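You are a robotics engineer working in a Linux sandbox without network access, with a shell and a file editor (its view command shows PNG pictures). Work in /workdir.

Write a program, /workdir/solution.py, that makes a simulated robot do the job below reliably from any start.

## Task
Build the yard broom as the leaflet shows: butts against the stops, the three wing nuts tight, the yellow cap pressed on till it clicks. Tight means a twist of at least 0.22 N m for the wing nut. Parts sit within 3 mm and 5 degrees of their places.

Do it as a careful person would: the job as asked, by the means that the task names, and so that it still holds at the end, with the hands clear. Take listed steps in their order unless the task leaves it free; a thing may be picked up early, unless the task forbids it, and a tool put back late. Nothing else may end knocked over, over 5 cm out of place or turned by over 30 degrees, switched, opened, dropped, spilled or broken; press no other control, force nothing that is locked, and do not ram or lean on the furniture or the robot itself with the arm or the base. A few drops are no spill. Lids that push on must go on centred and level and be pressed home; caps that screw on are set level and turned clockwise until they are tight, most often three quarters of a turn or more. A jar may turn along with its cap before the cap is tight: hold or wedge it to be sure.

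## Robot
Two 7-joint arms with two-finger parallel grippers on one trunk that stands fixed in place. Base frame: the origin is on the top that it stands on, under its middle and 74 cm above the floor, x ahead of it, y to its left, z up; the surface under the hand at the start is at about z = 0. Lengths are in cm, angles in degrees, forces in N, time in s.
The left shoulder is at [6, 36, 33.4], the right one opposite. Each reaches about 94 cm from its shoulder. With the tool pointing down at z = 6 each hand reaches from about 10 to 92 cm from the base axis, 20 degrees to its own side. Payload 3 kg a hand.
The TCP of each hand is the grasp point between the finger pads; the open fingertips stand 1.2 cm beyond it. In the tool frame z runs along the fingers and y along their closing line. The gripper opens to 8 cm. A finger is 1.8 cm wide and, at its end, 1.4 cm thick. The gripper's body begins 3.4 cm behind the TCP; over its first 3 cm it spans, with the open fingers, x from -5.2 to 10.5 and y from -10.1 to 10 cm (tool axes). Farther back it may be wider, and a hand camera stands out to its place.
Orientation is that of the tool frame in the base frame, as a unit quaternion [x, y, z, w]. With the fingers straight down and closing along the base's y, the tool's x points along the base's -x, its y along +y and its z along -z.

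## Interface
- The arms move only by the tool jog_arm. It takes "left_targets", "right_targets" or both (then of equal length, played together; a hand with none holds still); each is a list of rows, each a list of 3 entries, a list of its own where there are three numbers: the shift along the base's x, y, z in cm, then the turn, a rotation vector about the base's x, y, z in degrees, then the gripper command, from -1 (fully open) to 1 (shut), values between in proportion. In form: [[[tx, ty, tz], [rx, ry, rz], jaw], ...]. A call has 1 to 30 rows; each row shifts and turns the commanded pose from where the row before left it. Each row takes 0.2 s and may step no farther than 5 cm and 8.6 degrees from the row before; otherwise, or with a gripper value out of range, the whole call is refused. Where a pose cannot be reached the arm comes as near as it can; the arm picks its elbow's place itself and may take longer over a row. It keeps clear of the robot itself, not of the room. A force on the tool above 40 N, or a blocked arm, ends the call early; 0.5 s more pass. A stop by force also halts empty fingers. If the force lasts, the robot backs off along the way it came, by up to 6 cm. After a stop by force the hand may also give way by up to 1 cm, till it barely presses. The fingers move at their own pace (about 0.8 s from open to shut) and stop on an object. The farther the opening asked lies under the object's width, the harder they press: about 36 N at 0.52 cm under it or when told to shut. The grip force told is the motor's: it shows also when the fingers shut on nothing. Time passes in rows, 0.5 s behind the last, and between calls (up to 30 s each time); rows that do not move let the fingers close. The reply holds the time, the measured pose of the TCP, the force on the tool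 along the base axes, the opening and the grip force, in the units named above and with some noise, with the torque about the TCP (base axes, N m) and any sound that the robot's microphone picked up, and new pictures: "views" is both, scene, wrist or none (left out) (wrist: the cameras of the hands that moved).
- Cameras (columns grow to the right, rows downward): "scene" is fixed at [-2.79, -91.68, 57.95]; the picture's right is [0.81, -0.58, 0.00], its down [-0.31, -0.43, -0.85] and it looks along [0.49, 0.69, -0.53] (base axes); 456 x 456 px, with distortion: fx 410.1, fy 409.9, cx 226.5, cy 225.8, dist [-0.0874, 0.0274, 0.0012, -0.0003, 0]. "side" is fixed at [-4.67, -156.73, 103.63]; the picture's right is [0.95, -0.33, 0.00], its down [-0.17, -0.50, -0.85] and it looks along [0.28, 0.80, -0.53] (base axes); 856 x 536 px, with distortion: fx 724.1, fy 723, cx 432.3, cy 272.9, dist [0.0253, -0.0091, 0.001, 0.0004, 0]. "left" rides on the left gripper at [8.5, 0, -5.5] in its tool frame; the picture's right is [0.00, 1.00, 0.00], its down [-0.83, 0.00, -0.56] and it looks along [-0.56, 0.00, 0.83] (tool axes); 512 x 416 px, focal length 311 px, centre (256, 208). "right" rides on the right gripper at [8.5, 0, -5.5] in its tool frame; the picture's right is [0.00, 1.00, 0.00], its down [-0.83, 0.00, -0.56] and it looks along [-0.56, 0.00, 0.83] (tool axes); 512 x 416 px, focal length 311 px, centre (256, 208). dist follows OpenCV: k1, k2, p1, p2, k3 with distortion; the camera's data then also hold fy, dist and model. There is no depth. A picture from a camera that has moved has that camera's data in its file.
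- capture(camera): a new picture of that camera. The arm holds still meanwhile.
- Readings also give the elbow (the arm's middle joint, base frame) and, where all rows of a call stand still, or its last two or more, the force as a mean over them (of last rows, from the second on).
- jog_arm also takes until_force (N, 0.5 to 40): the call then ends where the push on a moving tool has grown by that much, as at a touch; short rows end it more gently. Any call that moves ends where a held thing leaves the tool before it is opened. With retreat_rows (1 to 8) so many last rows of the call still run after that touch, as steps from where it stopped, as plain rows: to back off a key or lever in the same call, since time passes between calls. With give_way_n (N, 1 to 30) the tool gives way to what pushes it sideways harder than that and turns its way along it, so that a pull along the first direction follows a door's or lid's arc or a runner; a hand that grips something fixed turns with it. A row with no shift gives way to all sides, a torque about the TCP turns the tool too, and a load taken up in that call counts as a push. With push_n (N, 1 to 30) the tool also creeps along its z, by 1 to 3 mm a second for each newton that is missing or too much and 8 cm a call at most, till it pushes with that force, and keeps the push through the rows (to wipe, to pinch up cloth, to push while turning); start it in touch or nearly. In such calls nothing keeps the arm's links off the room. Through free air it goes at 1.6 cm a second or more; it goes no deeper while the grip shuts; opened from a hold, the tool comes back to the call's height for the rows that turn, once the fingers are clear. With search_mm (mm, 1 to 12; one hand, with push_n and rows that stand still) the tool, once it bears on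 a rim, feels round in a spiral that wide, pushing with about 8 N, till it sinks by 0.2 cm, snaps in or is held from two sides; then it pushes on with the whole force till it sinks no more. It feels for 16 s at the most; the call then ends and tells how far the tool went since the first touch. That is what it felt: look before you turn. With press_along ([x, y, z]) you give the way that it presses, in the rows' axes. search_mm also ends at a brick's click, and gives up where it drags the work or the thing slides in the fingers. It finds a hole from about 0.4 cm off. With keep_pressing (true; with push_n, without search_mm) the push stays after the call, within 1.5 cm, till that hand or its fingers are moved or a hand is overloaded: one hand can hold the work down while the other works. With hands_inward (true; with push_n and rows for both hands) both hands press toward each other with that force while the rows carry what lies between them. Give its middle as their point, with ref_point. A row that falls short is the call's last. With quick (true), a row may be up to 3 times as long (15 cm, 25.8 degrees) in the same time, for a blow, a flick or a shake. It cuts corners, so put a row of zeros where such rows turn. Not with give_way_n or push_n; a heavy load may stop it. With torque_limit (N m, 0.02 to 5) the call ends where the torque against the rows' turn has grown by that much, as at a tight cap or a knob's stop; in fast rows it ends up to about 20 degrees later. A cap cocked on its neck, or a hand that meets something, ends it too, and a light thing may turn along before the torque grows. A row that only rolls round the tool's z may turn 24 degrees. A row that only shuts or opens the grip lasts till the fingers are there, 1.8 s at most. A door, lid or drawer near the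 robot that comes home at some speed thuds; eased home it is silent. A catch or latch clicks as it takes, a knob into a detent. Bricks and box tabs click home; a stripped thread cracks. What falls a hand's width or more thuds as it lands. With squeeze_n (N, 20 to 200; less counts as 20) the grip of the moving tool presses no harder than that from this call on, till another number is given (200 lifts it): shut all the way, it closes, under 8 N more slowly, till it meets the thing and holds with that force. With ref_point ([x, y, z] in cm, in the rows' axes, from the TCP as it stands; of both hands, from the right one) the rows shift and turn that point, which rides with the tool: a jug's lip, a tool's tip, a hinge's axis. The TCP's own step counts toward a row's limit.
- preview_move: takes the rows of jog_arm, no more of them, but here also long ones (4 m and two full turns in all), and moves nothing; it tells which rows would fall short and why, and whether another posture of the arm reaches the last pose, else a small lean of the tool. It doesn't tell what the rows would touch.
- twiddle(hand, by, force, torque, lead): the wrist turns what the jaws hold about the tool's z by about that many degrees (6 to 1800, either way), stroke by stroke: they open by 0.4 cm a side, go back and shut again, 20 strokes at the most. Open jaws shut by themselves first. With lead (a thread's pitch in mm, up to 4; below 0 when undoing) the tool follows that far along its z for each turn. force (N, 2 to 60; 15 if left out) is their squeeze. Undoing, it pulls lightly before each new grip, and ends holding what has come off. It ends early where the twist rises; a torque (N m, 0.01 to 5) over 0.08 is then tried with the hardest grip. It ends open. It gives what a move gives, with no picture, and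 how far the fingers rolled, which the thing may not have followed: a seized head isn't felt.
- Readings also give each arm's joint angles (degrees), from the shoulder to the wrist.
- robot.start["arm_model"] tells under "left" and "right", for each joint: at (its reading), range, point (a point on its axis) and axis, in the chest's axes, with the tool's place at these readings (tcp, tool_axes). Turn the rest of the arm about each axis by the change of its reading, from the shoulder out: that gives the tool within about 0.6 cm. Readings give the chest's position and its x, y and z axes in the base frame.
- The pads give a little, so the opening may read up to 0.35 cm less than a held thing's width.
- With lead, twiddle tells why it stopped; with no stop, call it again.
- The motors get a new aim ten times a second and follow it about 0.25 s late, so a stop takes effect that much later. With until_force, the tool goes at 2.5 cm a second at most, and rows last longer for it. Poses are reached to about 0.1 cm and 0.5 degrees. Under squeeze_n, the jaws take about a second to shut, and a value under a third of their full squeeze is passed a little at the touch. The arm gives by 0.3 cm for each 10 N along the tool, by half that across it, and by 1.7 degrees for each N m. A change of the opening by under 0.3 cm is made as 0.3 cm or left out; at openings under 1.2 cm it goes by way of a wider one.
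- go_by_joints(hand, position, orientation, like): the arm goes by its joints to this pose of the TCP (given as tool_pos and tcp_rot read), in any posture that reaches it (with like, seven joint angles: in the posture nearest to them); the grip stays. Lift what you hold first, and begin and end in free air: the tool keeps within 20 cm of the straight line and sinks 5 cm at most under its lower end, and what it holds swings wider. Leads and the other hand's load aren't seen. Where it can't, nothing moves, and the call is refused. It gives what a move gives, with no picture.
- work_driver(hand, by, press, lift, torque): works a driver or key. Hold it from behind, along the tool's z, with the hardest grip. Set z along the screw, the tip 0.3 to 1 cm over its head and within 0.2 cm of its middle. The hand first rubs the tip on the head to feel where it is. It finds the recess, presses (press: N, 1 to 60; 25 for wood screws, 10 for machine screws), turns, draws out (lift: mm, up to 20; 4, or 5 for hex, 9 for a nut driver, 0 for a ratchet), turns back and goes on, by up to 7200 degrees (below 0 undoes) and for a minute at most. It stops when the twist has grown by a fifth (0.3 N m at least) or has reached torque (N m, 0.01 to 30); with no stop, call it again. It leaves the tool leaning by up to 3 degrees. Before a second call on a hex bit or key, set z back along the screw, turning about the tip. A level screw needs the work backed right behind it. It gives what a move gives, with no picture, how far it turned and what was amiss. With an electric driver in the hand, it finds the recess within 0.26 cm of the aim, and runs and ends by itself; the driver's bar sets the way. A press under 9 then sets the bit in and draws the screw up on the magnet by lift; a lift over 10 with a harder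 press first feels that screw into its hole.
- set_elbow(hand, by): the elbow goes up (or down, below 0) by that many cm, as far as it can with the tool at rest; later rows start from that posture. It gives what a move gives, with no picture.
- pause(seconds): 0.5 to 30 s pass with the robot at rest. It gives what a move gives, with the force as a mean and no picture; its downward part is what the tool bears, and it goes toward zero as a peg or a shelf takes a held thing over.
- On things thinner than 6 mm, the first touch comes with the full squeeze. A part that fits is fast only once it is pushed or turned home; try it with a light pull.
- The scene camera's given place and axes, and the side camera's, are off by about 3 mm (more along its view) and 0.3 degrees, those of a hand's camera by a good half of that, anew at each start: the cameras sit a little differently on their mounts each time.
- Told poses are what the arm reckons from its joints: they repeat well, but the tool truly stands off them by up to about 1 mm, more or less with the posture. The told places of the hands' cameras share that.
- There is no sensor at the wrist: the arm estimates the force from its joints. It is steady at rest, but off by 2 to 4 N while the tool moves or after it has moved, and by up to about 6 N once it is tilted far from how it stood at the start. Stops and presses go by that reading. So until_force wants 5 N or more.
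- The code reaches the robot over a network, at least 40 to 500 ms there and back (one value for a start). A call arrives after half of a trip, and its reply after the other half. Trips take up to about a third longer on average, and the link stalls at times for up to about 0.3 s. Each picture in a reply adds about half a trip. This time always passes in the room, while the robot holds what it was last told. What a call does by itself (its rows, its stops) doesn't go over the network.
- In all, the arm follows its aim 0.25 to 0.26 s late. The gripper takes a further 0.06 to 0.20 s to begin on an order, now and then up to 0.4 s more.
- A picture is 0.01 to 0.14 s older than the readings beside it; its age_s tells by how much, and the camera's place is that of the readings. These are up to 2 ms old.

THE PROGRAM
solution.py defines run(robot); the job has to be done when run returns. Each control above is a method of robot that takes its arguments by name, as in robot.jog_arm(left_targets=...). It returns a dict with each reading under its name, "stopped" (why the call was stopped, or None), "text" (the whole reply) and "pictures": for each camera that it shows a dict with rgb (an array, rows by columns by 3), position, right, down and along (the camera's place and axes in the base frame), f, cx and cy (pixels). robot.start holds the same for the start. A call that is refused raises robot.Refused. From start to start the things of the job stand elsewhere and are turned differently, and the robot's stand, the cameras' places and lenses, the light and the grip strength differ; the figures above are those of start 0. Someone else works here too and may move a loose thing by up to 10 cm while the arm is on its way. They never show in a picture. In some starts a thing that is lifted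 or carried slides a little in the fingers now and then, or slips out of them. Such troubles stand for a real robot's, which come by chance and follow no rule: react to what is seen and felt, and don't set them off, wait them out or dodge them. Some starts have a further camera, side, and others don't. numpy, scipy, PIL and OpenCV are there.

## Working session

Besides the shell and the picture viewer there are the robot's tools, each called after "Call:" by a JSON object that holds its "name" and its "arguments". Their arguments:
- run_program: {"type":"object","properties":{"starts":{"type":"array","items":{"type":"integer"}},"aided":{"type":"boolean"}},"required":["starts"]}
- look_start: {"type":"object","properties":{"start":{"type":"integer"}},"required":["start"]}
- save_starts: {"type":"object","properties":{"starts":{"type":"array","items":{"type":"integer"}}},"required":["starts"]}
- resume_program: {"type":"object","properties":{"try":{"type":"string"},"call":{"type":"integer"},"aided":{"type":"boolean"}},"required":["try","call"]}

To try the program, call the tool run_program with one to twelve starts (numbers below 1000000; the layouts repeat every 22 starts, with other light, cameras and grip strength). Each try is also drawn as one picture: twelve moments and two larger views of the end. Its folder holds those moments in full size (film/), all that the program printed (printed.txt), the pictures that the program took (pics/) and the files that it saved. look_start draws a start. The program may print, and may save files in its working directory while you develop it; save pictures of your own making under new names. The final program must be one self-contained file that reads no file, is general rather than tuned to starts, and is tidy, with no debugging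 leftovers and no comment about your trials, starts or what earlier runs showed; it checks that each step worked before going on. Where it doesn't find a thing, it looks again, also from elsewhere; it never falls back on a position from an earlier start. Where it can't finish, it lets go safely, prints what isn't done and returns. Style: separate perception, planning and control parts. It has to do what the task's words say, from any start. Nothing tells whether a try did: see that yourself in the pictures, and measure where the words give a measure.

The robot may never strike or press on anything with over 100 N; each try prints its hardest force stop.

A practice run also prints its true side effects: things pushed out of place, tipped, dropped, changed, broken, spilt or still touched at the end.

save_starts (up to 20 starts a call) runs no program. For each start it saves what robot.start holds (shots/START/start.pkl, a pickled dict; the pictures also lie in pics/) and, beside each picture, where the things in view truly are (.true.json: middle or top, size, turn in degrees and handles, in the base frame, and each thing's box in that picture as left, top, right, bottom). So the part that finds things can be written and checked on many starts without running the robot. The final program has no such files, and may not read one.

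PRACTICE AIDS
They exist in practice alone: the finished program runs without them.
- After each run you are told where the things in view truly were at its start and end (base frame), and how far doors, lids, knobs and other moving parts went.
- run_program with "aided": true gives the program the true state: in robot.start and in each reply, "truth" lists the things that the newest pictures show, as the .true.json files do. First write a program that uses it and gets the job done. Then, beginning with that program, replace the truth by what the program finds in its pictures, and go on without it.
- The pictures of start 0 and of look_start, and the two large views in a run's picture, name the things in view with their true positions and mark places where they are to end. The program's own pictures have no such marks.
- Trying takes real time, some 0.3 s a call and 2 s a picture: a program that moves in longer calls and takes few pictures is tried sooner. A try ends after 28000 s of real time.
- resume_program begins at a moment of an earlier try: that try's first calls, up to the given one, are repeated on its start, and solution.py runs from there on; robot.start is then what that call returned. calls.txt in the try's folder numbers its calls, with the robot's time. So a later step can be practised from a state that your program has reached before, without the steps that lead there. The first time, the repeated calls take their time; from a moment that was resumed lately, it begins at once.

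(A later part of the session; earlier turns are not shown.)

```bash
cd /workdir; cat src/p70*.py
```

```text
# ======================================================================================
# The job
# ======================================================================================

# Half turns that bring a started nut near its washer, and the twist (N m) that it is tightened with.
RUN_DOWN, TWIST = 9, 0.45
# The angle by which that twist swings the handle in the head.
TWIST_SWING = 0.3
# The pushes that are tried in turn on a part that is not yet home.
PRESSES = (22, 30, 38)


class Job(Handler):
    """The steps of the leaflet."""

    def __init__(self, robot):
        super().__init__(robot)
        self.butts_home = self.tight = self.finished = False

    def take_stock(self):
        """Find the fixtures and all the parts."""
        shop, views = self.shop, []
        left, right = (hand.tool.p[1] for hand in self.hands)
        for shift in (0, -5, 4):
            views += self.survey(survey_tour(left, right, shift))
            trays, leaflets, bundles = find_trays(views), find_leaflets(views), find_bundles(views)
            if trays and leaflets and len(bundles) > 4:
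                break
        else:
            raise Trouble("the work place is not to be recognised")
        shop.furnish(trays[0], leaflets[0], find_wall(views, trays[0].p[1] + 35),
                     np.median([pose(BUNDLE_LENGTH * EX)[1] for pose in bundles]))
        shop.parts += [Thing(WASHER, trays[0] @ Pose(rest)) for rest in WASHERS_ON_TRAY]
        for kind, count, _ in sorted(STEPS, key=lambda step: step[0] is NUT):
            for pose in itertools.islice(self.sightings(kind, views, []), count - len(shop.all(kind))):
                shop.parts.append(Thing(kind, pose))
            while len(shop.all(kind)) < count:
                shop.parts.append(Thing(kind, next(self.search(kind, trays[0].p))))
        log(*[f'stock {t.kind.name} {fp(t.pose)}\n' for t in shop.parts + shop.fixtures])
        dump_shop(shop)
        shop.choose_site()

    def place_shell(self, way):
        self.transfer(way)
        shell = way.thing
        off = self.shop.site.inv() @ shell.pose
        if np.linalg.norm(off.p) > 1.0 or abs(off.yaw) > 3.0:
            raise Trouble("the shell is not where the broom is to be built")
        shell.seat = way.seat
        self.shop.set_site(shell.pose)

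    def butt_gaps(self, hand=None):
        """How far each bundle in the shell is from its stop. One that a look from right above misses counts as lost."""
        gaps = dict.fromkeys(self.shop.fitted(BUNDLE))

        def measure(point, height):
            view = self.look_down(point, height, hand)
            self.sight_broom(view)
            gaps.update({bundle: butt_gap(bundle.pose, view) for bundle, gap in gaps.items() if gap is None})
            log('SEATS', [None if o is None else round(float(o), 2) for o in gaps.values()])

        measure(np.mean([bundle.pose(2.5 * EX) for bundle in gaps], axis=0), 22)
        for bundle in gaps:
            if gaps[bundle] is None:
                measure(bundle.pose(4 * EX), 19)
                bundle.lost = gaps[bundle] is None
        if None in gaps.values():
            raise Trouble("a bundle does not lie in its groove")
        return list(gaps.values())

    def lay_bundle(self, way):
        """Drop a bundle into its groove, a little short of the stop; the fingers stay above its neighbours."""
        hand = self.take(way)
        release = way.target @ Pose((0.5, 0, 0.95), turn(-3 * EY))
        self.bring(hand, raised(hand.placing(release), 5))
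        self.check_load(hand)
        hand.move(raised(hand.placing(release), 1.5))
        hand.settle(raised(hand.placing(release), 1.5))
        hand.sink(hand.placing(release)[2], step=0.5)
        self.leave(hand, way, hand.width + 0.9)
        self.butts_home = False
        self.butt_gaps(hand)

    def leave(self, hand, way, opening):
        """Let a thing go in its seat."""
        hand.open(opening)
        way.thing.seat, way.thing.pose = way.seat, self.shop.site @ way.seat
        hand.withdraw()

    def close_gaps(self):
        """Slide the shell under the bundles till all the butts are against the stops."""
        shop, shell, hand = self.shop, self.shop.one(SHELL), None
        for _ in range(3):
            gap = max(self.butt_gaps(hand))
            if gap < 0.15:
                self.butts_home = True
                return
            picks = shop.picks(shell, shell.pose, without=[thing for thing in shop.parts if thing.seat])
            if not picks:
                break
            arm, grasp = min(picks, key=lambda pick: pick[1].cost)
            hand = self.hand(arm)
            self.seize(hand, shell, grasp)
            start = hand.tool.p
            hand.feel(-(gap + 0.3) * shell.pose.R[:, 0], 15, 0.2)
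            hand.open(grasp.opening)
            shop.set_site(shell.pose.shifted((hand.tool.p - start) * (1, 1, 0)))
            hand.withdraw()
        raise Trouble("the butts do not come up to the stops")

    def thread(self, way):
        """Put the bar, the handle or the cover on its studs."""
        shop, thing, seat, hand = self.shop, way.thing, way.seat, self.hand(way.arm)
        studs = {BAR.name: STUDS[:2], HANDLE.name: STUDS[2:], COVER.name: STUDS}[thing.kind.name]
        rise = STUD_TOP - lowest(moved(seat, balls(thing.kind.solids)))
        holes = seat.inv()(studs + (STUD_TOP - rise) * EZ)
        hand.opening = 8.0
        self.bring(hand, raised(way.arm.stance(way.target @ way.grasp.tool), rise + 4))
        self.sight_broom(hand.look())
        self.take(way)

        def over(height):
            return hand.placing((shop.site @ seat).shifted(height * EZ))

        self.bring(hand, over(rise + 2.0))
        self.check_load(hand)
        for _ in range(4):
            hand.move(over(rise + 0.5))
            self.check_load(hand)
            hand.settle(over(rise + 0.35), 0.045, hand.held(holes))
            if not hand.sink(over(rise - 1.0)[2], step=0.15) and self.check_load(hand) < 1.5:
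                break
            hand.move(raised(hand.stance, 2.0))
        else:
            raise Trouble(f"the {thing.kind.name} does not go on its studs")
        hand.sink(over(0)[2], step=0.2)
        log('seated', (shop.site.inv() @ thing.pose).p)
        self.leave(hand, way, hand.width + 1.0)
        if not self.refit(thing, hand.look()) or not lies_at(thing.kind, thing.pose, shop.site @ seat):
            thing.seat, thing.lost = None, True
            raise Trouble(f"the {thing.kind.name} does not sit on its studs")
        log('off', fp((shop.site @ seat).inv() @ thing.pose))
        thing.pose = shop.site @ seat

    def sight_stud(self, hand, seat, yaw):
        """Where a stud stands, as this hand sees it from straight above, and that view. Its washer marks it best."""
        shop = self.shop
        stances = [backed(np.r_[shop.site(seat.p)[:2], STUD_TOP, yaw + spin, 0, 0], 6.0, -6.3)
                   for spin in (0, -45, 45, -90, -135, -180)]
        self.bring_to_any(hand, sorted(stances, key=lambda stance: (max(0.5 - hand.arm.ease(stance), 0),
                                                                    shop.was_refused(hand.arm, stance),
                                                                    bool(hand.load and shop.over_fan(stance[:3])))))
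        view = hand.look()
        self.sight_broom(view)
        ringed = all(np.linalg.norm(free.p - seat.p) > 1.0 for free in shop.free_seats(WASHER))
        point = shop.site(seat.p) if ringed else np.r_[shop.site(seat.p)[:2], STUD_TOP]
        fit = fit_from_above(ring_shape if ringed else stud_shape, point, view)
        log('stud', fit.pose.p - point, round(fit.share, 2), round(fit.ends, 2))
        return (fit.pose.p if fit.share > 0.55 else point)[:2], view

    def start_on_stud(self, way, yaw):
        """Take a washer or a nut, and slip it over the end of its stud."""
        hand, underside = self.take(way), way.thing.kind.solids[0].low[2]
        for attempt in range(4):
            spot, _ = self.sight_stud(hand, way.seat, yaw)

            def over(height):
                axes = turn(wrap(yaw - hand.stance[3]) * EZ) @ rests_level(0)(hand.load.pose).R
                return hand.placing(Pose((*spot, STUD_TOP - underside + height), axes))

            hand.move(raised(over(1.0), 2.0), over(1.0))
            self.check_load(hand)
            hand.settle(over(0.3), 0.04, [hand.held.p])
            hand.sink(over(-0.9)[2], 7.0, 0.1)
            if hand.tool.p[2] > over(-0.5)[2]:
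                hand.jog([hand.row()] * 2, push_n=5, **({"search_mm": 3} if attempt else {}))
            log('depth', hand.tool.p[2] - over(0)[2])
            if hand.tool.p[2] < over(-0.5)[2]:
                return hand
            hand.move(raised(hand.stance, 1.5))
        raise Trouble(f"the {way.thing.kind.name} does not go on its stud")

    def fit_washer(self, way):
        hand, washer = self.start_on_stud(way, way.arm.stance(way.target @ way.grasp.tool)[3]), way.thing
        self.leave(hand, way, way.grasp.opening)
        fit = fit_from_above(ring_shape, washer.pose.p, hand.look())
        log('ring', fit.pose.p - washer.pose.p, fit.share)
        if fit.share < 0.45 or np.linalg.norm(fit.pose.p - washer.pose.p) > 0.6:
            washer.lost = True
            raise Trouble("the washer does not lie on its stud")

    def grip_nut(self, hand, nut, stance):
        """Shut the fingers on the boss of a nut that is on its stud."""
        hand.move(stance)
        hand.settle(stance, 0.08)
        hand.shut()
        if not hand.grips(2 * BOSS_RADIUS):
            nut.lost = hand.width < 2 * BOSS_RADIUS
            raise Trouble("the fingers missed the wing nut on its stud")

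    def come_to_nut(self, hand, nut):
        """Look how a nut stands on its stud, and take it with room for a stroke; tell the stance for that."""
        middle, hand.opening = hand.arm.mid_yaw(nut.pose.p), WING_CLEARANCE
        spot, view = self.sight_stud(hand, nut.seat, middle + 45)
        yaw = middle + 60 + wrap(wing_yaw((*spot, nut.seat.p[2]), view) - middle - 60, 180)
        stance = np.r_[spot, nut.seat.p[2] + NUT_GRIP, yaw, 0, 0]
        self.travel(hand, raised(stance, LIFT + 1), [stance])
        self.grip_nut(hand, nut, stance)
        return stance

    def swing_back(self, hand, nut, stance):
        """Let the nut go, and take it again half a turn back."""
        hand.opening, hand.load = WING_CLEARANCE, None
        hand.jog([hand.row()] + [hand.row(spin=22.5 * EZ)] * 8)
        self.grip_nut(hand, nut, np.r_[stance[:3], hand.stance[3], 0, 0])

    def fit_nut(self, way):
        hand, nut = self.start_on_stud(way, way.arm.mid_yaw(way.target.p) + 90), way.thing
        nut.seat = way.seat
        log('nut starts at', nut.pose.p[2])
        self.run_down(hand, nut, np.r_[nut.pose.p[:2], nut.seat.p[2] + NUT_GRIP])

    def resume_nut(self, nut):
        hand = self.hand((self.shop.turners(nut.seat) or self.shop.team()[1:])[0])
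        self.run_down(hand, nut, self.come_to_nut(hand, nut))

    def run_down(self, hand, nut, stance):
        """Run the nut in the fingers down till just over its washer. Tight before the others are down, it would tip the cover."""
        while not nut.home:
            resists = hand.stroke(15, **({"torque_limit": 0.35} if nut.half_turns else {"push_n": 5}))
            nut.home, nut.half_turns = resists and nut.half_turns > 0 or nut.half_turns >= RUN_DOWN, nut.half_turns + 1
            if not nut.home:
                self.swing_back(hand, nut, stance)
        hand.open(WING_CLEARANCE)
        nut.pose = self.shop.site @ nut.seat
        hand.withdraw()

    def hold_broom(self, kind):
        """Take hold of the broom by its cover, its handle or its grip; tell the hand."""
        arm, grasp = self.shop.steadying(kind)
        self.seize(self.hand(arm), self.shop.one(kind), grasp)
        if kind is COVER:
            self.shop.set_site(rests_level(0)(self.shop.one(COVER).pose))
        self.together = True
        return self.hand(arm)

    def slide_back(self, way):
        """Slide the broom along the table to where it was to be built."""
        shop, hand = self.shop, self.hand(way.arm)
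        self.seize(hand, way.thing, way.grasp)
        held = hand.tool.inv() @ rests_level(0)(way.thing.pose)
        goal = hand.arm.stance(shop.planned @ held.inv())
        hand.jog(hand.rows([goal], 1.0, 2.5)[:30], until_force=20)
        shop.set_site(rests_level(0)(hand.tool @ held))
        if hand.stopped:
            shop.planned = shop.site
        hand.open(way.grasp.opening)
        hand.withdraw()

    def follow_holder(self, hand):
        """The hand that holds the head gives way to the pushes of this one, and the broom goes with it."""
        holder = self.other(hand)
        before = holder.tool.p
        holder.read(max(hand.reply, holder.reply, key=lambda reply: reply["clock"]))
        self.shop.set_site(self.shop.site.shifted((holder.tool.p - before) * (1, 1, 0)))

    def straighten(self, aim=0.0):
        """The handle has play in its channel: swing it to this angle with the head. Tell whether it is near that.

        The arms give, the more so once the handle is clamped, so what one push has not brought about is added to the next.
        """
        shop, off, swing_by = self.shop, 0.0, 0.0
        for attempt in range(6):
            view = self.look_down(shop.site(9 * EX), 34)
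            self.sight_broom(view)
            before, off = off, handle_swing(shop.site, view) - aim
            log('ASKEW', off + aim)
            shop.swing_handle(off + aim)
            if abs(off) < 0.35 or attempt == 5:
                return abs(off) < 0.5
            swing_by = 0.9 * off + (swing_by - before + off) * (before * off > 0)
            self.hold_broom(COVER)
            hand = self.hold_broom(GRIP if shop.fitted(GRIP) else HANDLE)
            lever = (hand.tool.p - shop.site(STUDS[2])) * (1, 1, 0)
            hand.push(np.cross(EZ, lever) * -np.radians(swing_by), 15, 0.15)
            hand.jog([hand.row()] * 2)
            self.free_hands()

    def turn_tight(self, hand, nut):
        """Turn a nut till it resists; tell how far the hand turned for that."""
        stance = self.come_to_nut(hand, nut)
        for strokes in range(2 * RUN_DOWN):
            if hand.stroke(7, torque_limit=TWIST):
                break
            self.swing_back(hand, nut, stance)
        else:
            raise Trouble("a wing nut does not grow tight")
        log('tight after', strokes, stance[3] - hand.stance[3], hand.moment, hand.width, fp(self.shop.site))
        turned = stance[3] - hand.stance[3] + 180 * strokes
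        hand.open(WING_CLEARANCE)
        hand.withdraw()
        return turned

    def tighten(self):
        """Go round the nuts till none gives. The fingers of the other hand stand either side of the handle, lest the broom turn.

        The fingers slip round a tight nut by some 35 degrees, till they meet its wings.
        """
        shop = self.shop
        self.straighten(-TWIST_SWING)
        arm, grasp = shop.straddling()
        self.reach_for(self.hand(arm), shop.one(HANDLE), grasp)
        hand, self.together = self.other(self.hand(arm)), True
        nuts = sorted(shop.fitted(NUT), key=lambda nut: -nut.seat.p[0])
        for lap in range(5):
            if max([self.turn_tight(hand, nut) for nut in nuts]) < 70 and lap:
                self.tight = True
                return self.free_hands()
        raise Trouble("the wing nuts do not stay tight")

    def sight_spigot(self, views):
        """Correct the handle's pose from views of its end; tell whether they show it."""
        handle = self.shop.one(HANDLE)
        fit = fit_spigot(handle.pose, views)
        log('spigot', fp(handle.pose @ Pose(HANDLE_LENGTH * EX)), '->', fp(fit.pose @ Pose(HANDLE_LENGTH * EX)), round(fit.share, 2), round(fit.ends, 2), 'in head', fp(self.shop.site.inv() @ fit.pose))
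        if fit.share > 0.47:
            self.shop.correct(handle, fit.pose)
        return fit.share > 0.47

    def before_spigot(self, hand, distance, height=0.0, aside=0.0):
        """The stance that holds the load in line with the handle, its mouth this far from the handle's end."""
        handle = self.shop.one(HANDLE).pose
        axes = tool_pose((0, 0, 0), handle.yaw).R @ hand.held.R
        axes = swing(axes[:, 0], handle.R[:, 0]) @ axes
        return hand.placing(Pose(handle((HANDLE_LENGTH + distance, aside, 0)) + height * EZ, axes))

    def line_up(self, hand, height):
        """Look at the handle's end from two sides, and bring the mouth of the load just before it."""
        self.follow_holder(hand)
        hand.move(self.before_spigot(hand, 1.2, 4.0))
        for distance, rise in ((0.0, 4.0), (-0.8, 5.5), (1.0, 5.5)):
            views = []
            for aside in (-2.0, 2.0):
                hand.move(self.before_spigot(hand, distance, rise, aside))
                views.append(hand.look())
            if self.sight_spigot(views):
                break
        else:
            raise Trouble("the end of the handle does not show")
        self.check_load(hand)
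        hand.move(self.before_spigot(hand, 1.0, 3.5))
        hand.settle(self.before_spigot(hand, 0.7, 0.6), 0.06, [hand.held.p])
        hand.sink(self.before_spigot(hand, 0.7, height)[2], step=0.15)

    def start_on_handle(self, hand):
        """Slip the mouth of the load over the handle's end. Where it butts, twist it, or try higher and lower."""
        handle = self.shop.one(HANDLE)
        for height in (0, 0.13, -0.13, 0.26, -0.26, 0, 0.4, -0.4):
            self.line_up(hand, height)
            inward, hand.clicked = -handle.pose.R[:, 0], False
            hand.feel((1.2 - self.depth(hand)) * inward, 8.0, 0.1)
            log('started', height, self.depth(hand), handle.pose.inv()(hand.load.pose.p), hand.force)
            if self.depth(hand) < 0.9:
                hand.jog([hand.row(spin=angle * inward) for angle in (4, -4, -4, 4) * 2], push_n=7, press_along=inward.tolist())
                log('twisted', self.depth(hand), handle.pose.inv()(hand.load.pose.p), hand.force)
            if self.depth(hand) > 0.9:
                return
            hand.move(hand.stance + np.r_[-2.0 * inward, 0, 0, 0])
        raise Trouble(f"the {hand.load.kind.name} does not go on the handle")

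    def depth(self, hand):
        """How far the mouth of the load has gone past the handle's end."""
        self.follow_holder(hand)
        return HANDLE_LENGTH - self.shop.one(HANDLE).pose.inv()(hand.load.pose.p)[0]

    def push_on(self, way):
        """Push the grip or the cap onto the handle while the other hand holds the head."""
        thing, hand = way.thing, self.take(way)
        self.bring(hand, self.before_spigot(hand, 1.2, 4.0))
        self.together = True
        self.hold_broom(COVER)
        self.start_on_handle(hand)
        inward, length = -self.shop.one(HANDLE).pose.R[:, 0], HANDLE_LENGTH - along_handle(thing.kind)
        left = length - self.depth(hand)
        thing.seat = way.seat
        goal = hand.tool.p + left * inward
        hand.feel((left + 0.2) * inward, 10, 0.45)
        if thing.kind is GRIP:
            hand.push(((goal - hand.tool.p) @ inward + 1.0) * inward, 20, 0.15)
        log('pushed', (goal - hand.tool.p) @ inward, hand.force, hand.reply.get('heard'))
        hand.open(way.grasp.opening)
        hand.withdraw()
        self.press_home(hand, thing)

    def way_to_go(self, hand, thing):
        """How far the grip or the cap is from home."""
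        handle, home = self.shop.one(HANDLE), along_handle(thing.kind)
        self.follow_holder(hand)
        if thing.kind is GRIP:
            view = self.look_down(handle.pose(28 * EX), 22, hand)
            self.sight_spigot([view])
            mouth = (home + grip_gap(handle.pose, view)) * EX
        else:
            fit = fit_cap(handle.pose, self.look_down(handle.pose(31 * EX), 20, hand))
            log('on handle', fp(fit.pose), round(fit.share, 2), round(fit.ends, 2))
            mouth = handle.pose.inv()(fit.pose.p) if fit.share > 0.4 else (HANDLE_LENGTH + 1) * EX
        log('to go', thing.kind.name, mouth - home * EX)
        if not self.shop.seat_on_handle(thing.kind, handle.pose @ Pose(mouth)):
            thing.seat, thing.lost = None, True
            raise Trouble(f"the {thing.kind.name} is not on the handle")
        self.shop.correct(thing, handle.pose @ Pose(mouth))
        return mouth[0] - home

    def press_home(self, hand, thing):
        """Press the grip till it is seen to be home, the cap till it clicks; ever harder, the other hand holding the head."""
        if not self.together:
            self.hold_broom(COVER)
        for force in (*PRESSES, None):
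            left = self.way_to_go(hand, thing)
            if thing.kind is CAP and not (force or hand.clicked) and left < 0.5:
                print("The cap is pressed home as hard as can be, but no click was heard.")
                hand.clicked = True
            thing.home = left < 0.25 if thing.kind is GRIP else hand.clicked
            if thing.home:
                return self.free_hands()
            if force:
                (self.press_grip if thing.kind is GRIP else self.press_cap)(hand, thing, left, force)
        raise Trouble(f"the {thing.kind.name} does not go home")

    def press_grip(self, hand, grip, left, force):
        self.seize(hand, grip, grip_grasps(grip.pose)[0])
        hand.push(-(left + force / 15) * grip.pose.R[:, 0], force, 0.45)
        hand.open(hand.width + 1.5)
        hand.withdraw()

    def press_cap(self, hand, cap, left, force):
        """The cap would slide in the fingers, so the shut fingers push on its loop. Both arms give under the push."""
        hand.opening, inward = 0.0, -cap.pose.R[:, 0] * (1, 1, 0)
        start = hand.arm.stance(tool_pose((*cap.pose((CAP_LENGTH + 1.5) * EX)[:2], FINGERTIP + 0.6), cap.pose.yaw))
        self.travel(hand, raised(start, LIFT + 1), [start])
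        hand.settle(raised(start, LIFT), 0.1)
        if hand.sink(start[2], 8.0, 0.5):
            raise Trouble("the fingers met something behind the cap")
        hand.push((left + 0.7 + force / 14) * inward, force, 0.1)
        log('pressed', force, hand.tool.p - start[:3], hand.force, hand.reply.get('heard'))
        hand.move(start)
        hand.withdraw()

    def finish(self):
        if not self.straighten():
            print("The handle stays a little out of line with the head.")
        self.finished = True

    def advance(self):
        """Do the next thing that the job calls for."""
        shop = self.shop
        if not shop.site:
            return self.take_stock()
        if not shop.loose(BUNDLE) and not self.butts_home:
            return self.close_gaps()
        way = shop.way_back(1.5 if self.tight and shop.loose(GRIP) else 6.0)
        if way:
            return self.slide_back(way)
        for thing in self.started():
            return self.resume_nut(thing) if thing.kind is NUT else self.press_home(self.hand(shop.team()[0]), thing)
        if not shop.loose(NUT) and not self.tight:
            return self.tighten()
        if not shop.loose(CAP):
            return self.finish()
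        way = shop.next_move()
        log('NEXT', way.thing.kind.name, way.arm.side, 'IN' if way.seat else 'aside' if way.grasp.opening else 'DRAG', way.arm.stance(way.thing.pose @ way.grasp.tool), way.arm.stance(way.target @ way.grasp.tool), fp(way.target))
        fit = {SHELL.name: self.place_shell, BUNDLE.name: self.lay_bundle, WASHER.name: self.fit_washer,
               NUT.name: self.fit_nut, GRIP.name: self.push_on, CAP.name: self.push_on}.get(way.thing.kind.name, self.thread)
        return fit(way) if way.seat else self.transfer(way)

    def recover(self, thorough):
        """Whatever went wrong may have jolted the bundles, so they are checked anew while they show."""
        super().recover(thorough)
        shop = self.shop
        if not shop.fitted(BAR) and shop.site and not shop.in_the_way(moved(shop.site, balls(HEAD_ROOM.solids)), 0.0):
            self.butts_home = False

    def started(self):
        """The parts that are on the broom but have yet to be brought home."""
        return [thing for kind in (NUT, GRIP, CAP) for thing in self.shop.fitted(kind) if not thing.home]

    def progress(self):
        return sum(bool(thing.seat) + thing.home for thing in self.shop.parts) + bool(self.shop.site) + self.butts_home + self.tight

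    def undone(self):
        """What remains to be done, in words."""
        counts = [(count - len(self.shop.fitted(kind)), kind.name) for kind, count, _ in STEPS]
        return ([f"{count} {name} to fit" for count, name in counts if count]
                + [f"a {thing.kind.name} to bring home" for thing in self.started()]
                + ["butts to bring to the stops"] * (not self.butts_home) + ["wing nuts to tighten"] * (not self.tight)
                + ["handle to set straight"] * (not self.finished))

    def work(self):
        """Go on till the job is done, setting things right after each trouble. Give up where nothing comes of that."""
        best, steps, troubles, troubled = 0, 0, 0, False
        while self.undone():
            try:
                if troubled:
                    self.recover(troubles == 4)
                troubled = False
                self.advance()
            except (Trouble, self.robot.Refused) as trouble:
                log('TROUBLE', trouble); traceback.print_exc(file=_log)
                print(f"Trouble: {trouble}.")
                troubled, troubles = True, troubles + 1
                if troubles >= MOST_TROUBLES:
                    raise Trouble(str(trouble))
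            steps += 1
            if self.progress() > best:
                best, steps, troubles = self.progress(), 0, 0
                self.shop.refused.clear()
                checkpoint(self)
            elif steps > MOST_MOVES / 2:
                raise Trouble("moving things about leads nowhere")


def run(robot):
    job = Job(robot)
    try:
        job.work()
    except Trouble as trouble:
        print(f"Stopped: {trouble}.")
    job.stand_down()
    print(f"Not done: {', '.join(job.undone())}." if job.undone() else "The broom is built.")
```

```bash
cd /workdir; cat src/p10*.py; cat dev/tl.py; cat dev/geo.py
```

```text
# ======================================================================================
# Shapes of the things. Each is a function of the eye's place, in the thing's own axes,
# and lists the edges that show from there. The named cue is stronger on an edge's left.
# ======================================================================================

Edge = namedtuple("Edge", "points tangents cue")

# Shell and cover: origin on the underside, x toward the handle.
OUTLINE = np.array([(-7.4, -12), (0.95, -12), (7.4, -2.33), (7.4, 2.33), (0.95, 12), (-7.4, 12)])
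STUDS = np.array([(-3.915, 10.61, 0), (-3.915, -10.61, 0), (4.195, 0, 0)])
SHELL_FLOOR, STUD_TOP, THREAD_START, STUD_RADIUS, HOLE_RADIUS = 0.6, 4.8, 4.05, 0.3, 0.35
FAN_CENTRE, FAN_STEP, STOP_RADIUS, STOP_THICK, STOP_TOP = 52.9, 2.37, 53.28, 0.53, 2.19
COVER_THICK, KNOB_X, KNOB_WIDTH, KNOB_TOP = 0.6, -3.915, 2.0, 2.2
# The patch that the bundles cover beside the head, and its height.
FAN, FAN_TOP = np.array([(-22.0, -11.5), (-7.4, -9.4), (-7.4, 9.4), (-22.0, 11.5)]), 2.6
# Clamp bar: origin on its top face, y along it. The tray's origin is its middle, x toward the bar.
BAR_HALF, BAR_THICK, BAR_ON_TRAY = (1.3, 11.8), 0.3, (2.94, 0.0, 2.3)
TRAY_OUTLINE, TRAY_TOP = np.array([(-4.8, -13.6), (5.4, -13.6), (5.4, 13.6), (-4.8, 13.6)]), 0.8
WASHERS_ON_TRAY = [(-2.7, y, 1.9) for y in (1.5, 6.5, 11.5)]
WASHER_RADIUS, WASHER_THICK = 1.08, 0.2
# Bundle, handle, grip and cap: x along the axis, from the butt, the thick end or the mouth.
BUNDLE_LENGTH, BUTT_RADIUS, TIP_RADIUS, TIE, TIE_RADIUS = 35.0, 0.9, 1.5, (9.5, 11.3), 1.1
HANDLE_LENGTH, HANDLE_STEP, HANDLE_RADIUS, SPIGOT_RADIUS, HANDLE_HOLE, HANDLE_FLAT = 33.0, 20.0, 1.2, 1.0, 3.1, 1.05
GRIP_LENGTH, GRIP_RADIUS = 11.0, 1.47
CAP_BODY, CAP_LENGTH, CAP_RADIUS, CAP_DEPTH = 2.3, 4.3, 1.4, 2.0
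# Wing nut: origin on its underside, z along the thread, the wings along x. Lying on both wings, its thread dips.
BOSS_RADIUS, BOSS_HEIGHT, WING_HALF, NUT_DIP = 0.7, 0.9, 0.14, 29.0
WING = np.array([(0.7, 0.3), (1.12, 0.5), (1.7, 1.3), (1.65, 1.7), (1.45, 1.9), (1.2, 1.88), (0.87, 1.74),
                 (0.56, 0.9)])
# The leaflet's board: origin at the middle of its foot, x away from the reader.
LEAFLET_HALF, LEAFLET_LEAN = 21.0, 58.0


def line(a, b, count, cue, margin=0.07):
    a, b = np.array(a, float), np.array(b, float)
    share = np.linspace(margin, 1 - margin, count)[:, None]
    return Edge(a + share * (b - a), np.tile(unit(b - a), (count, 1)), cue)


def arc(centre, radius, count, cue, start=0.0, end=360.0, e1=EX, e2=EY):
    angle = np.radians(start + (np.arange(count) + 0.5) / count * (end - start))[:, None]
    spoke = np.cos(angle) * e1 + np.sin(angle) * e2
    tangent = np.sign(end - start) * (np.cos(angle) * e2 - np.sin(angle) * e1)
    return Edge(np.asarray(centre) + radius * spoke, tangent, cue)


def polygon(corners, z, spacing, cue):
    """The sides of a level polygon whose corners run anticlockwise."""
    return [line((*a, z), (*b, z), max(3, int(np.linalg.norm(b - a) / spacing)), cue)
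            for a, b in zip(corners, np.roll(corners, -1, axis=0))]


def rectangle(half_x, half_y, centre=(0, 0)):
    return np.array([(-1, -1), (1, -1), (1, 1), (-1, 1)]) * (half_x, half_y) + centre


def eye_axes(a, axis, eye):
    """Across the axis: the direction to the eye, the one at right angles, and the distance."""
    toward = eye - a - axis * ((eye - a) @ axis)
    return unit(toward), np.cross(axis, unit(toward)), np.linalg.norm(toward)


def flanks(a, b, radius_a, radius_b, eye, count, cue):
    """The two outlines of a round rod from a to b."""
    a, b = np.array(a, float), np.array(b, float)
    near, side, distance = eye_axes(a, unit(b - a), eye)
    lean = min(radius_a / max(distance, 1e-6), 0.95)
    right, left = (lean * near + sign * np.sqrt(1 - lean ** 2) * side for sign in (1, -1))
    return [line(a + radius_a * right, b + radius_b * right, count, cue),
            line(b + radius_b * left, a + radius_a * left, count, cue)]


def rod_end(centre, outward, radius, eye, count, cue, spread=60.0):
    """The part of a rod's end that stands against the background."""
    centre = np.array(centre, float)
    near, side, _ = eye_axes(centre, outward, eye)
    if (eye - centre) @ outward > 0:
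        return arc(centre, radius, count, cue, -spread, spread, -near, -side)
    return arc(centre, radius, count, cue, spread, -spread, near, side)


def stud_edges(eye, foot):
    edges = []
    for stud in STUDS:
        edges += flanks(stud + foot * EZ, stud + (STUD_TOP - 0.1) * EZ, STUD_RADIUS, STUD_RADIUS,
                        eye, 5, "any")
        edges.append(arc(stud + STUD_TOP * EZ, 0.2, 8, "any"))
    return edges


def stud_shape(eye):
    """The end of one stud, from its top: its grey is warmer than the blue of the cover."""
    return (flanks(-1.1 * EZ, -0.1 * EZ, STUD_RADIUS, STUD_RADIUS, eye, 5, "warm")
            + [rod_end(-0.1 * EZ, EZ, STUD_RADIUS, eye, 12, "warm", 85)])


def ring_shape(eye):
    """The rim of a washer that lies on the cover."""
    return [arc((0, 0, 0), WASHER_RADIUS, 36, "blue", 360, 0)]


def shell_shape(eye):
    edges = polygon(OUTLINE, SHELL_FLOOR, 0.6, "blue")
    for radius in (STOP_RADIUS, STOP_RADIUS - STOP_THICK):
        edges.append(arc((FAN_CENTRE, 0, STOP_TOP), radius, 24, "any", 171, 189))
    for y in (-1.67, -1.29, 1.29, 1.67):
        edges.append(line((1.25, y, 1.88), (7.17, y, 1.88), 8, "any"))
    return edges + stud_edges(eye, 3.0)


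def cover_shape(eye):
    """The holes count only from close by, as in the hand."""
    holes = [arc(stud + COVER_THICK * EZ, HOLE_RADIUS, 12, "dark") for stud in STUDS]
    return polygon(OUTLINE, COVER_THICK, 0.6, "blue") + holes * int(eye[2] < 9)


def bar_shape(eye):
    holes = [arc((0, stud[1], 0), HOLE_RADIUS, 16, "any") for stud in STUDS[:2]]
    return polygon(rectangle(*BAR_HALF), 0.0, 0.35, "any") + holes


def tray_shape(eye):
    return polygon(TRAY_OUTLINE, TRAY_TOP, 0.4, "warm")


def laden_tray_shape(eye):
    """The three sides that the bar does not hide, and the bar."""
    sides = tray_shape(eye)
    return sides[:1] + sides[2:] + polygon(rectangle(*BAR_HALF, BAR_ON_TRAY[:2]), BAR_ON_TRAY[2], 0.8, "any")


def washer_shape(eye):
    return [arc(-0.05 * EZ, WASHER_RADIUS, 36, "any"), arc((0, 0, 0), 0.33, 16, "any")]


def bundle_shape(eye):
    """From close by, the stripes of the sticks drown all but the tie. Its ends are less exact than the butt."""
    start, end = TIE[0] * EX, TIE[1] * EX
    close = np.hypot(eye[1], eye[2]) < 8.0
    tie = (flanks(start, end, TIE_RADIUS, TIE_RADIUS, eye, 12 if close else 4, "green")
           + [rod_end(centre, outward, 1.0, eye, 12 if close else 3, "green", 45)
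              for centre, outward in ((start, -EX), (end, EX))])
    if close:
        return tie
    return (tie + flanks((0, 0, 0), start, BUTT_RADIUS, BUTT_RADIUS, eye, 16, "warm")
            + flanks(end, BUNDLE_LENGTH * EX, BUTT_RADIUS, TIP_RADIUS - 0.05, eye, 30, "warm")
            + [rod_end((0, 0, 0), -EX, BUTT_RADIUS, eye, 20, "warm")])


def handle_shape(eye):
    step, end = HANDLE_STEP * EX, HANDLE_LENGTH * EX
    hole = arc((HANDLE_HOLE, 0, HANDLE_FLAT), HOLE_RADIUS, 20, "dark")
    return (flanks((0, 0, 0), step, HANDLE_RADIUS, HANDLE_RADIUS, eye, 36, "warm")
            + flanks(step, end, SPIGOT_RADIUS, SPIGOT_RADIUS, eye, 24, "warm")
            + [rod_end((0, 0, 0), -EX, HANDLE_RADIUS, eye, 8, "warm"), rod_end(end, EX, SPIGOT_RADIUS, eye, 8, "warm")]
            + [hole] * int(eye[2] < 9))


def shaft_shape(eye):
    """The part of the handle that shows between the cover and the grip."""
    return flanks(7.0 * EX, HANDLE_STEP * EX, HANDLE_RADIUS, HANDLE_RADIUS, eye, 30, "warm")


def spigot_shape(eye):
    """The end of the handle, which the grip leaves bare. Seen from over the grip, less of it shows."""
    bare = CAP_DEPTH - (0.2 if eye[0] > HANDLE_LENGTH - 4.0 else 0.9)
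    start, end, radius = (HANDLE_LENGTH - bare) * EX, HANDLE_LENGTH * EX, SPIGOT_RADIUS - 0.05
    return flanks(start, end, radius, radius, eye, 14, "warm") + [rod_end(end, EX, radius - 0.1, eye, 14, "warm")]


def grip_shape(eye):
    end = GRIP_LENGTH * EX
    return (flanks((0, 0, 0), end, GRIP_RADIUS, GRIP_RADIUS, eye, 24, "dark")
            + [rod_end((0, 0, 0), -EX, GRIP_RADIUS, eye, 12, "dark", 70),
               rod_end(end, EX, GRIP_RADIUS, eye, 12, "dark", 70)])


def cap_shape(eye):
    end = CAP_BODY * EX
    shoulder = rod_end(end, EX, CAP_RADIUS, eye, 12, "yellow", 85)
    beside_loop = np.r_[0:4, 8:12]
    return (flanks((0, 0, 0), end, CAP_RADIUS, CAP_RADIUS, eye, 10, "yellow")
            + [rod_end((0, 0, 0), -EX, CAP_RADIUS, eye, 16, "yellow", 75),
               Edge(shoulder.points[beside_loop], shoulder.tangents[beside_loop], "yellow")])


def nut_shape(eye):
    top = BOSS_HEIGHT * EZ
    edges = flanks((0, 0, 0), top, BOSS_RADIUS, BOSS_RADIUS, eye, 4, "any")
    edges.append(rod_end((0, 0, 0), -EZ, BOSS_RADIUS, eye, 8, "any"))
    if unit(eye)[2] > 0.4:
        edges += [arc(top, BOSS_RADIUS, 20, "any"), arc(top, 0.36, 12, "any")]
    else:
        edges.append(rod_end(top, EZ, BOSS_RADIUS, eye, 6, "any", 45))
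    for side in (1, -1):
        for (xa, za), (xb, zb) in zip(WING, WING[1:]):
            count = max(1, int(np.hypot(xb - xa, zb - za) / 0.16))
            rim_shows = unit(eye) @ unit((side * (zb - za), 0, xa - xb)) > 0.45
            for y in (WING_HALF, -WING_HALF) if rim_shows else (np.copysign(WING_HALF, eye[1]),):
                edges.append(line((side * xa, y, za), (side * xb, y, zb), count, "any", 0.5 / count))
    return edges


def leaflet_shape(eye):
    foot, up = LEAFLET_HALF * EY, 12.0 * (turn(-LEAFLET_LEAN * EY) @ EX)
    return [line(foot, -foot, 40, "light"), line(-foot, up - foot, 14, "light"),
            line(up + foot, foot, 14, "light")]


def pads_shape(opening):
    """The black finger pads as the hand's own camera sees them, in the tool's axes."""
    sides = [((0.85, 0.1, 0.942), (0.85, 0.8, 0.942), 8), ((0.896, 0.94, 0.8), (0.896, 0.94, -0.45), 14),
             ((0.55, 0.842, -0.56), (-0.65, 0.842, -0.56), 10),
             ((-0.85, 0.75, -0.592), (-0.85, 0.15, -0.592), 8), ((-0.85, 0.006, -0.5), (-0.85, 0.006, -0.05), 6)]
    out, mirror = opening / 2 * EY, np.array([1, -1, 1])
    return ([line(b + out, a + out, count, "dark") for a, b, count in sides]
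            + [line((a + out) * mirror, (b + out) * mirror, count, "dark") for a, b, count in sides])
import sys; sys.path.insert(0,'/workdir/dev')
from prog import *
import prog, pickle, glob, time
from vis import L, mont
np.set_printoptions(precision=3,suppress=True,linewidth=200)
def draw(view,items,sc=1,box=None,gain=1.0):
    im=np.clip(view.rgb*gain,0,255).astype(np.uint8)
    im[view.clear==0]//=2
    if sc!=1: im=cv2.resize(im,None,fx=sc,fy=sc,interpolation=cv2.INTER_CUBIC)
    for k,(shape,pose) in enumerate(items):
        pts=gather(shape(pose.inv()(view.eye.p)))[0]
        for u,v in view.project(pose(pts)):
            if abs(u)<3000 and abs(v)<3000:
                if sc>1: cv2.circle(im,(int((u+.5)*sc),int((v+.5)*sc)),1,[(255,0,0),(0,255,0),(255,0,255)][k%3],-1)
                elif 0<=u<511 and 0<=v<415: im[int(v+.5),int(u+.5)]=[(255,0,0),(0,255,0),(255,0,255)][k%3]
    if box is not None:
        b=[max(int(x*sc),0) for x in box]; im=im[b[1]:b[3],b[0]:b[2]]
    return im
def around(view,p,r): 
    u,v=view.project(p); u=np.clip(u,r,512-r); v=np.clip(v,r,416-r); return (u-r,v-r,u+r,v+r)
def survey_views(run):
    Ps=[L(run,f'sv{k}') for k in range(8)]; cams={h:Camera() for h in('left','right')}
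    for h in cams: calibrate(cams[h],[P for P in Ps if P['hand']==h],8.0)
    return [View(P,cams[P['hand']],8.0) for P in Ps]
RUNS=[f'005_start{s}' for s in (1,2,3,6,7,10,12,16)]
f=lambda p:f'({p.p[0]:.2f},{p.p[1]:.2f},{p.p[2]:.2f} y{p.yaw:.1f} t{np.degrees(np.arcsin(p.R[2,0])):.1f},{np.degrees(np.arcsin(np.clip(p.R[2,1],-1,1))):.1f})'
_c={}
def closeup(name,run='004_start0'):
    P=L(run,name); h=P['hand']
    if (run,h) not in _c:
        c=Camera(); calibrate(c,[pickle.load(open(f'/workdir/shots/{run.split("start")[1]}/start.pkl','rb'))['pictures'][h]],8.0); _c[run,h]=c
    return View(P,_c[run,h],P['width'])
def V(run,n):
    run=sorted(glob.glob(f'/workdir/runs/{run}*'))[0]; P=pickle.load(open(f'{run}/v{n:04d}.pkl','rb'))
    c=Camera(); c.offset=Pose(*P['offset']); c.gains=P['gains']; v=View(P,c,P['width']); v.truth=P.get('truth'); return v
def raw(v,gain=1.0): return np.clip(v.rgb*gain,0,255).astype(np.uint8)
"""geo.py: lines 'start | w1x w1y w2x w2y w3x w3y | 8 bundles x y | handle x y grip x y' -> errors in the shell's frame"""
import sys, numpy as np
for line in sys.stdin:
    if not line.strip(): continue
    s,w,b,h=[np.array(p.split(),float) for p in line.split('|')]
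    w=w.reshape(3,2); b=b.reshape(-1,2); h=h.reshape(-1,2)
    k=np.argmin(np.linalg.norm(w-w.mean(0),axis=1)); a,c=np.delete(w,k,0); ey=(a-c)/np.linalg.norm(a-c); ex=np.array([ey[1],-ey[0]])
    if ex@(w[k]-a)<0: ex,ey=-ex,-ey
    o=w.mean(0)+ex*(3.915*2-4.195)/3; loc=lambda p:(p-o)@np.array([ex,ey]).T
    q=loc(b); q=q[np.argsort(q[:,1])]-(52.9,0); ang=np.radians((np.arange(8)-3.5)*2.37)
    print(int(s[0]),'along',np.round(np.linalg.norm(q,axis=1)-70.78,2),'across',np.round(q[:,1]-70.78*np.sin(ang),2),'handle/grip',np.round(loc(h)-[(17.6,0),(26.6,0)],2).ravel())
```

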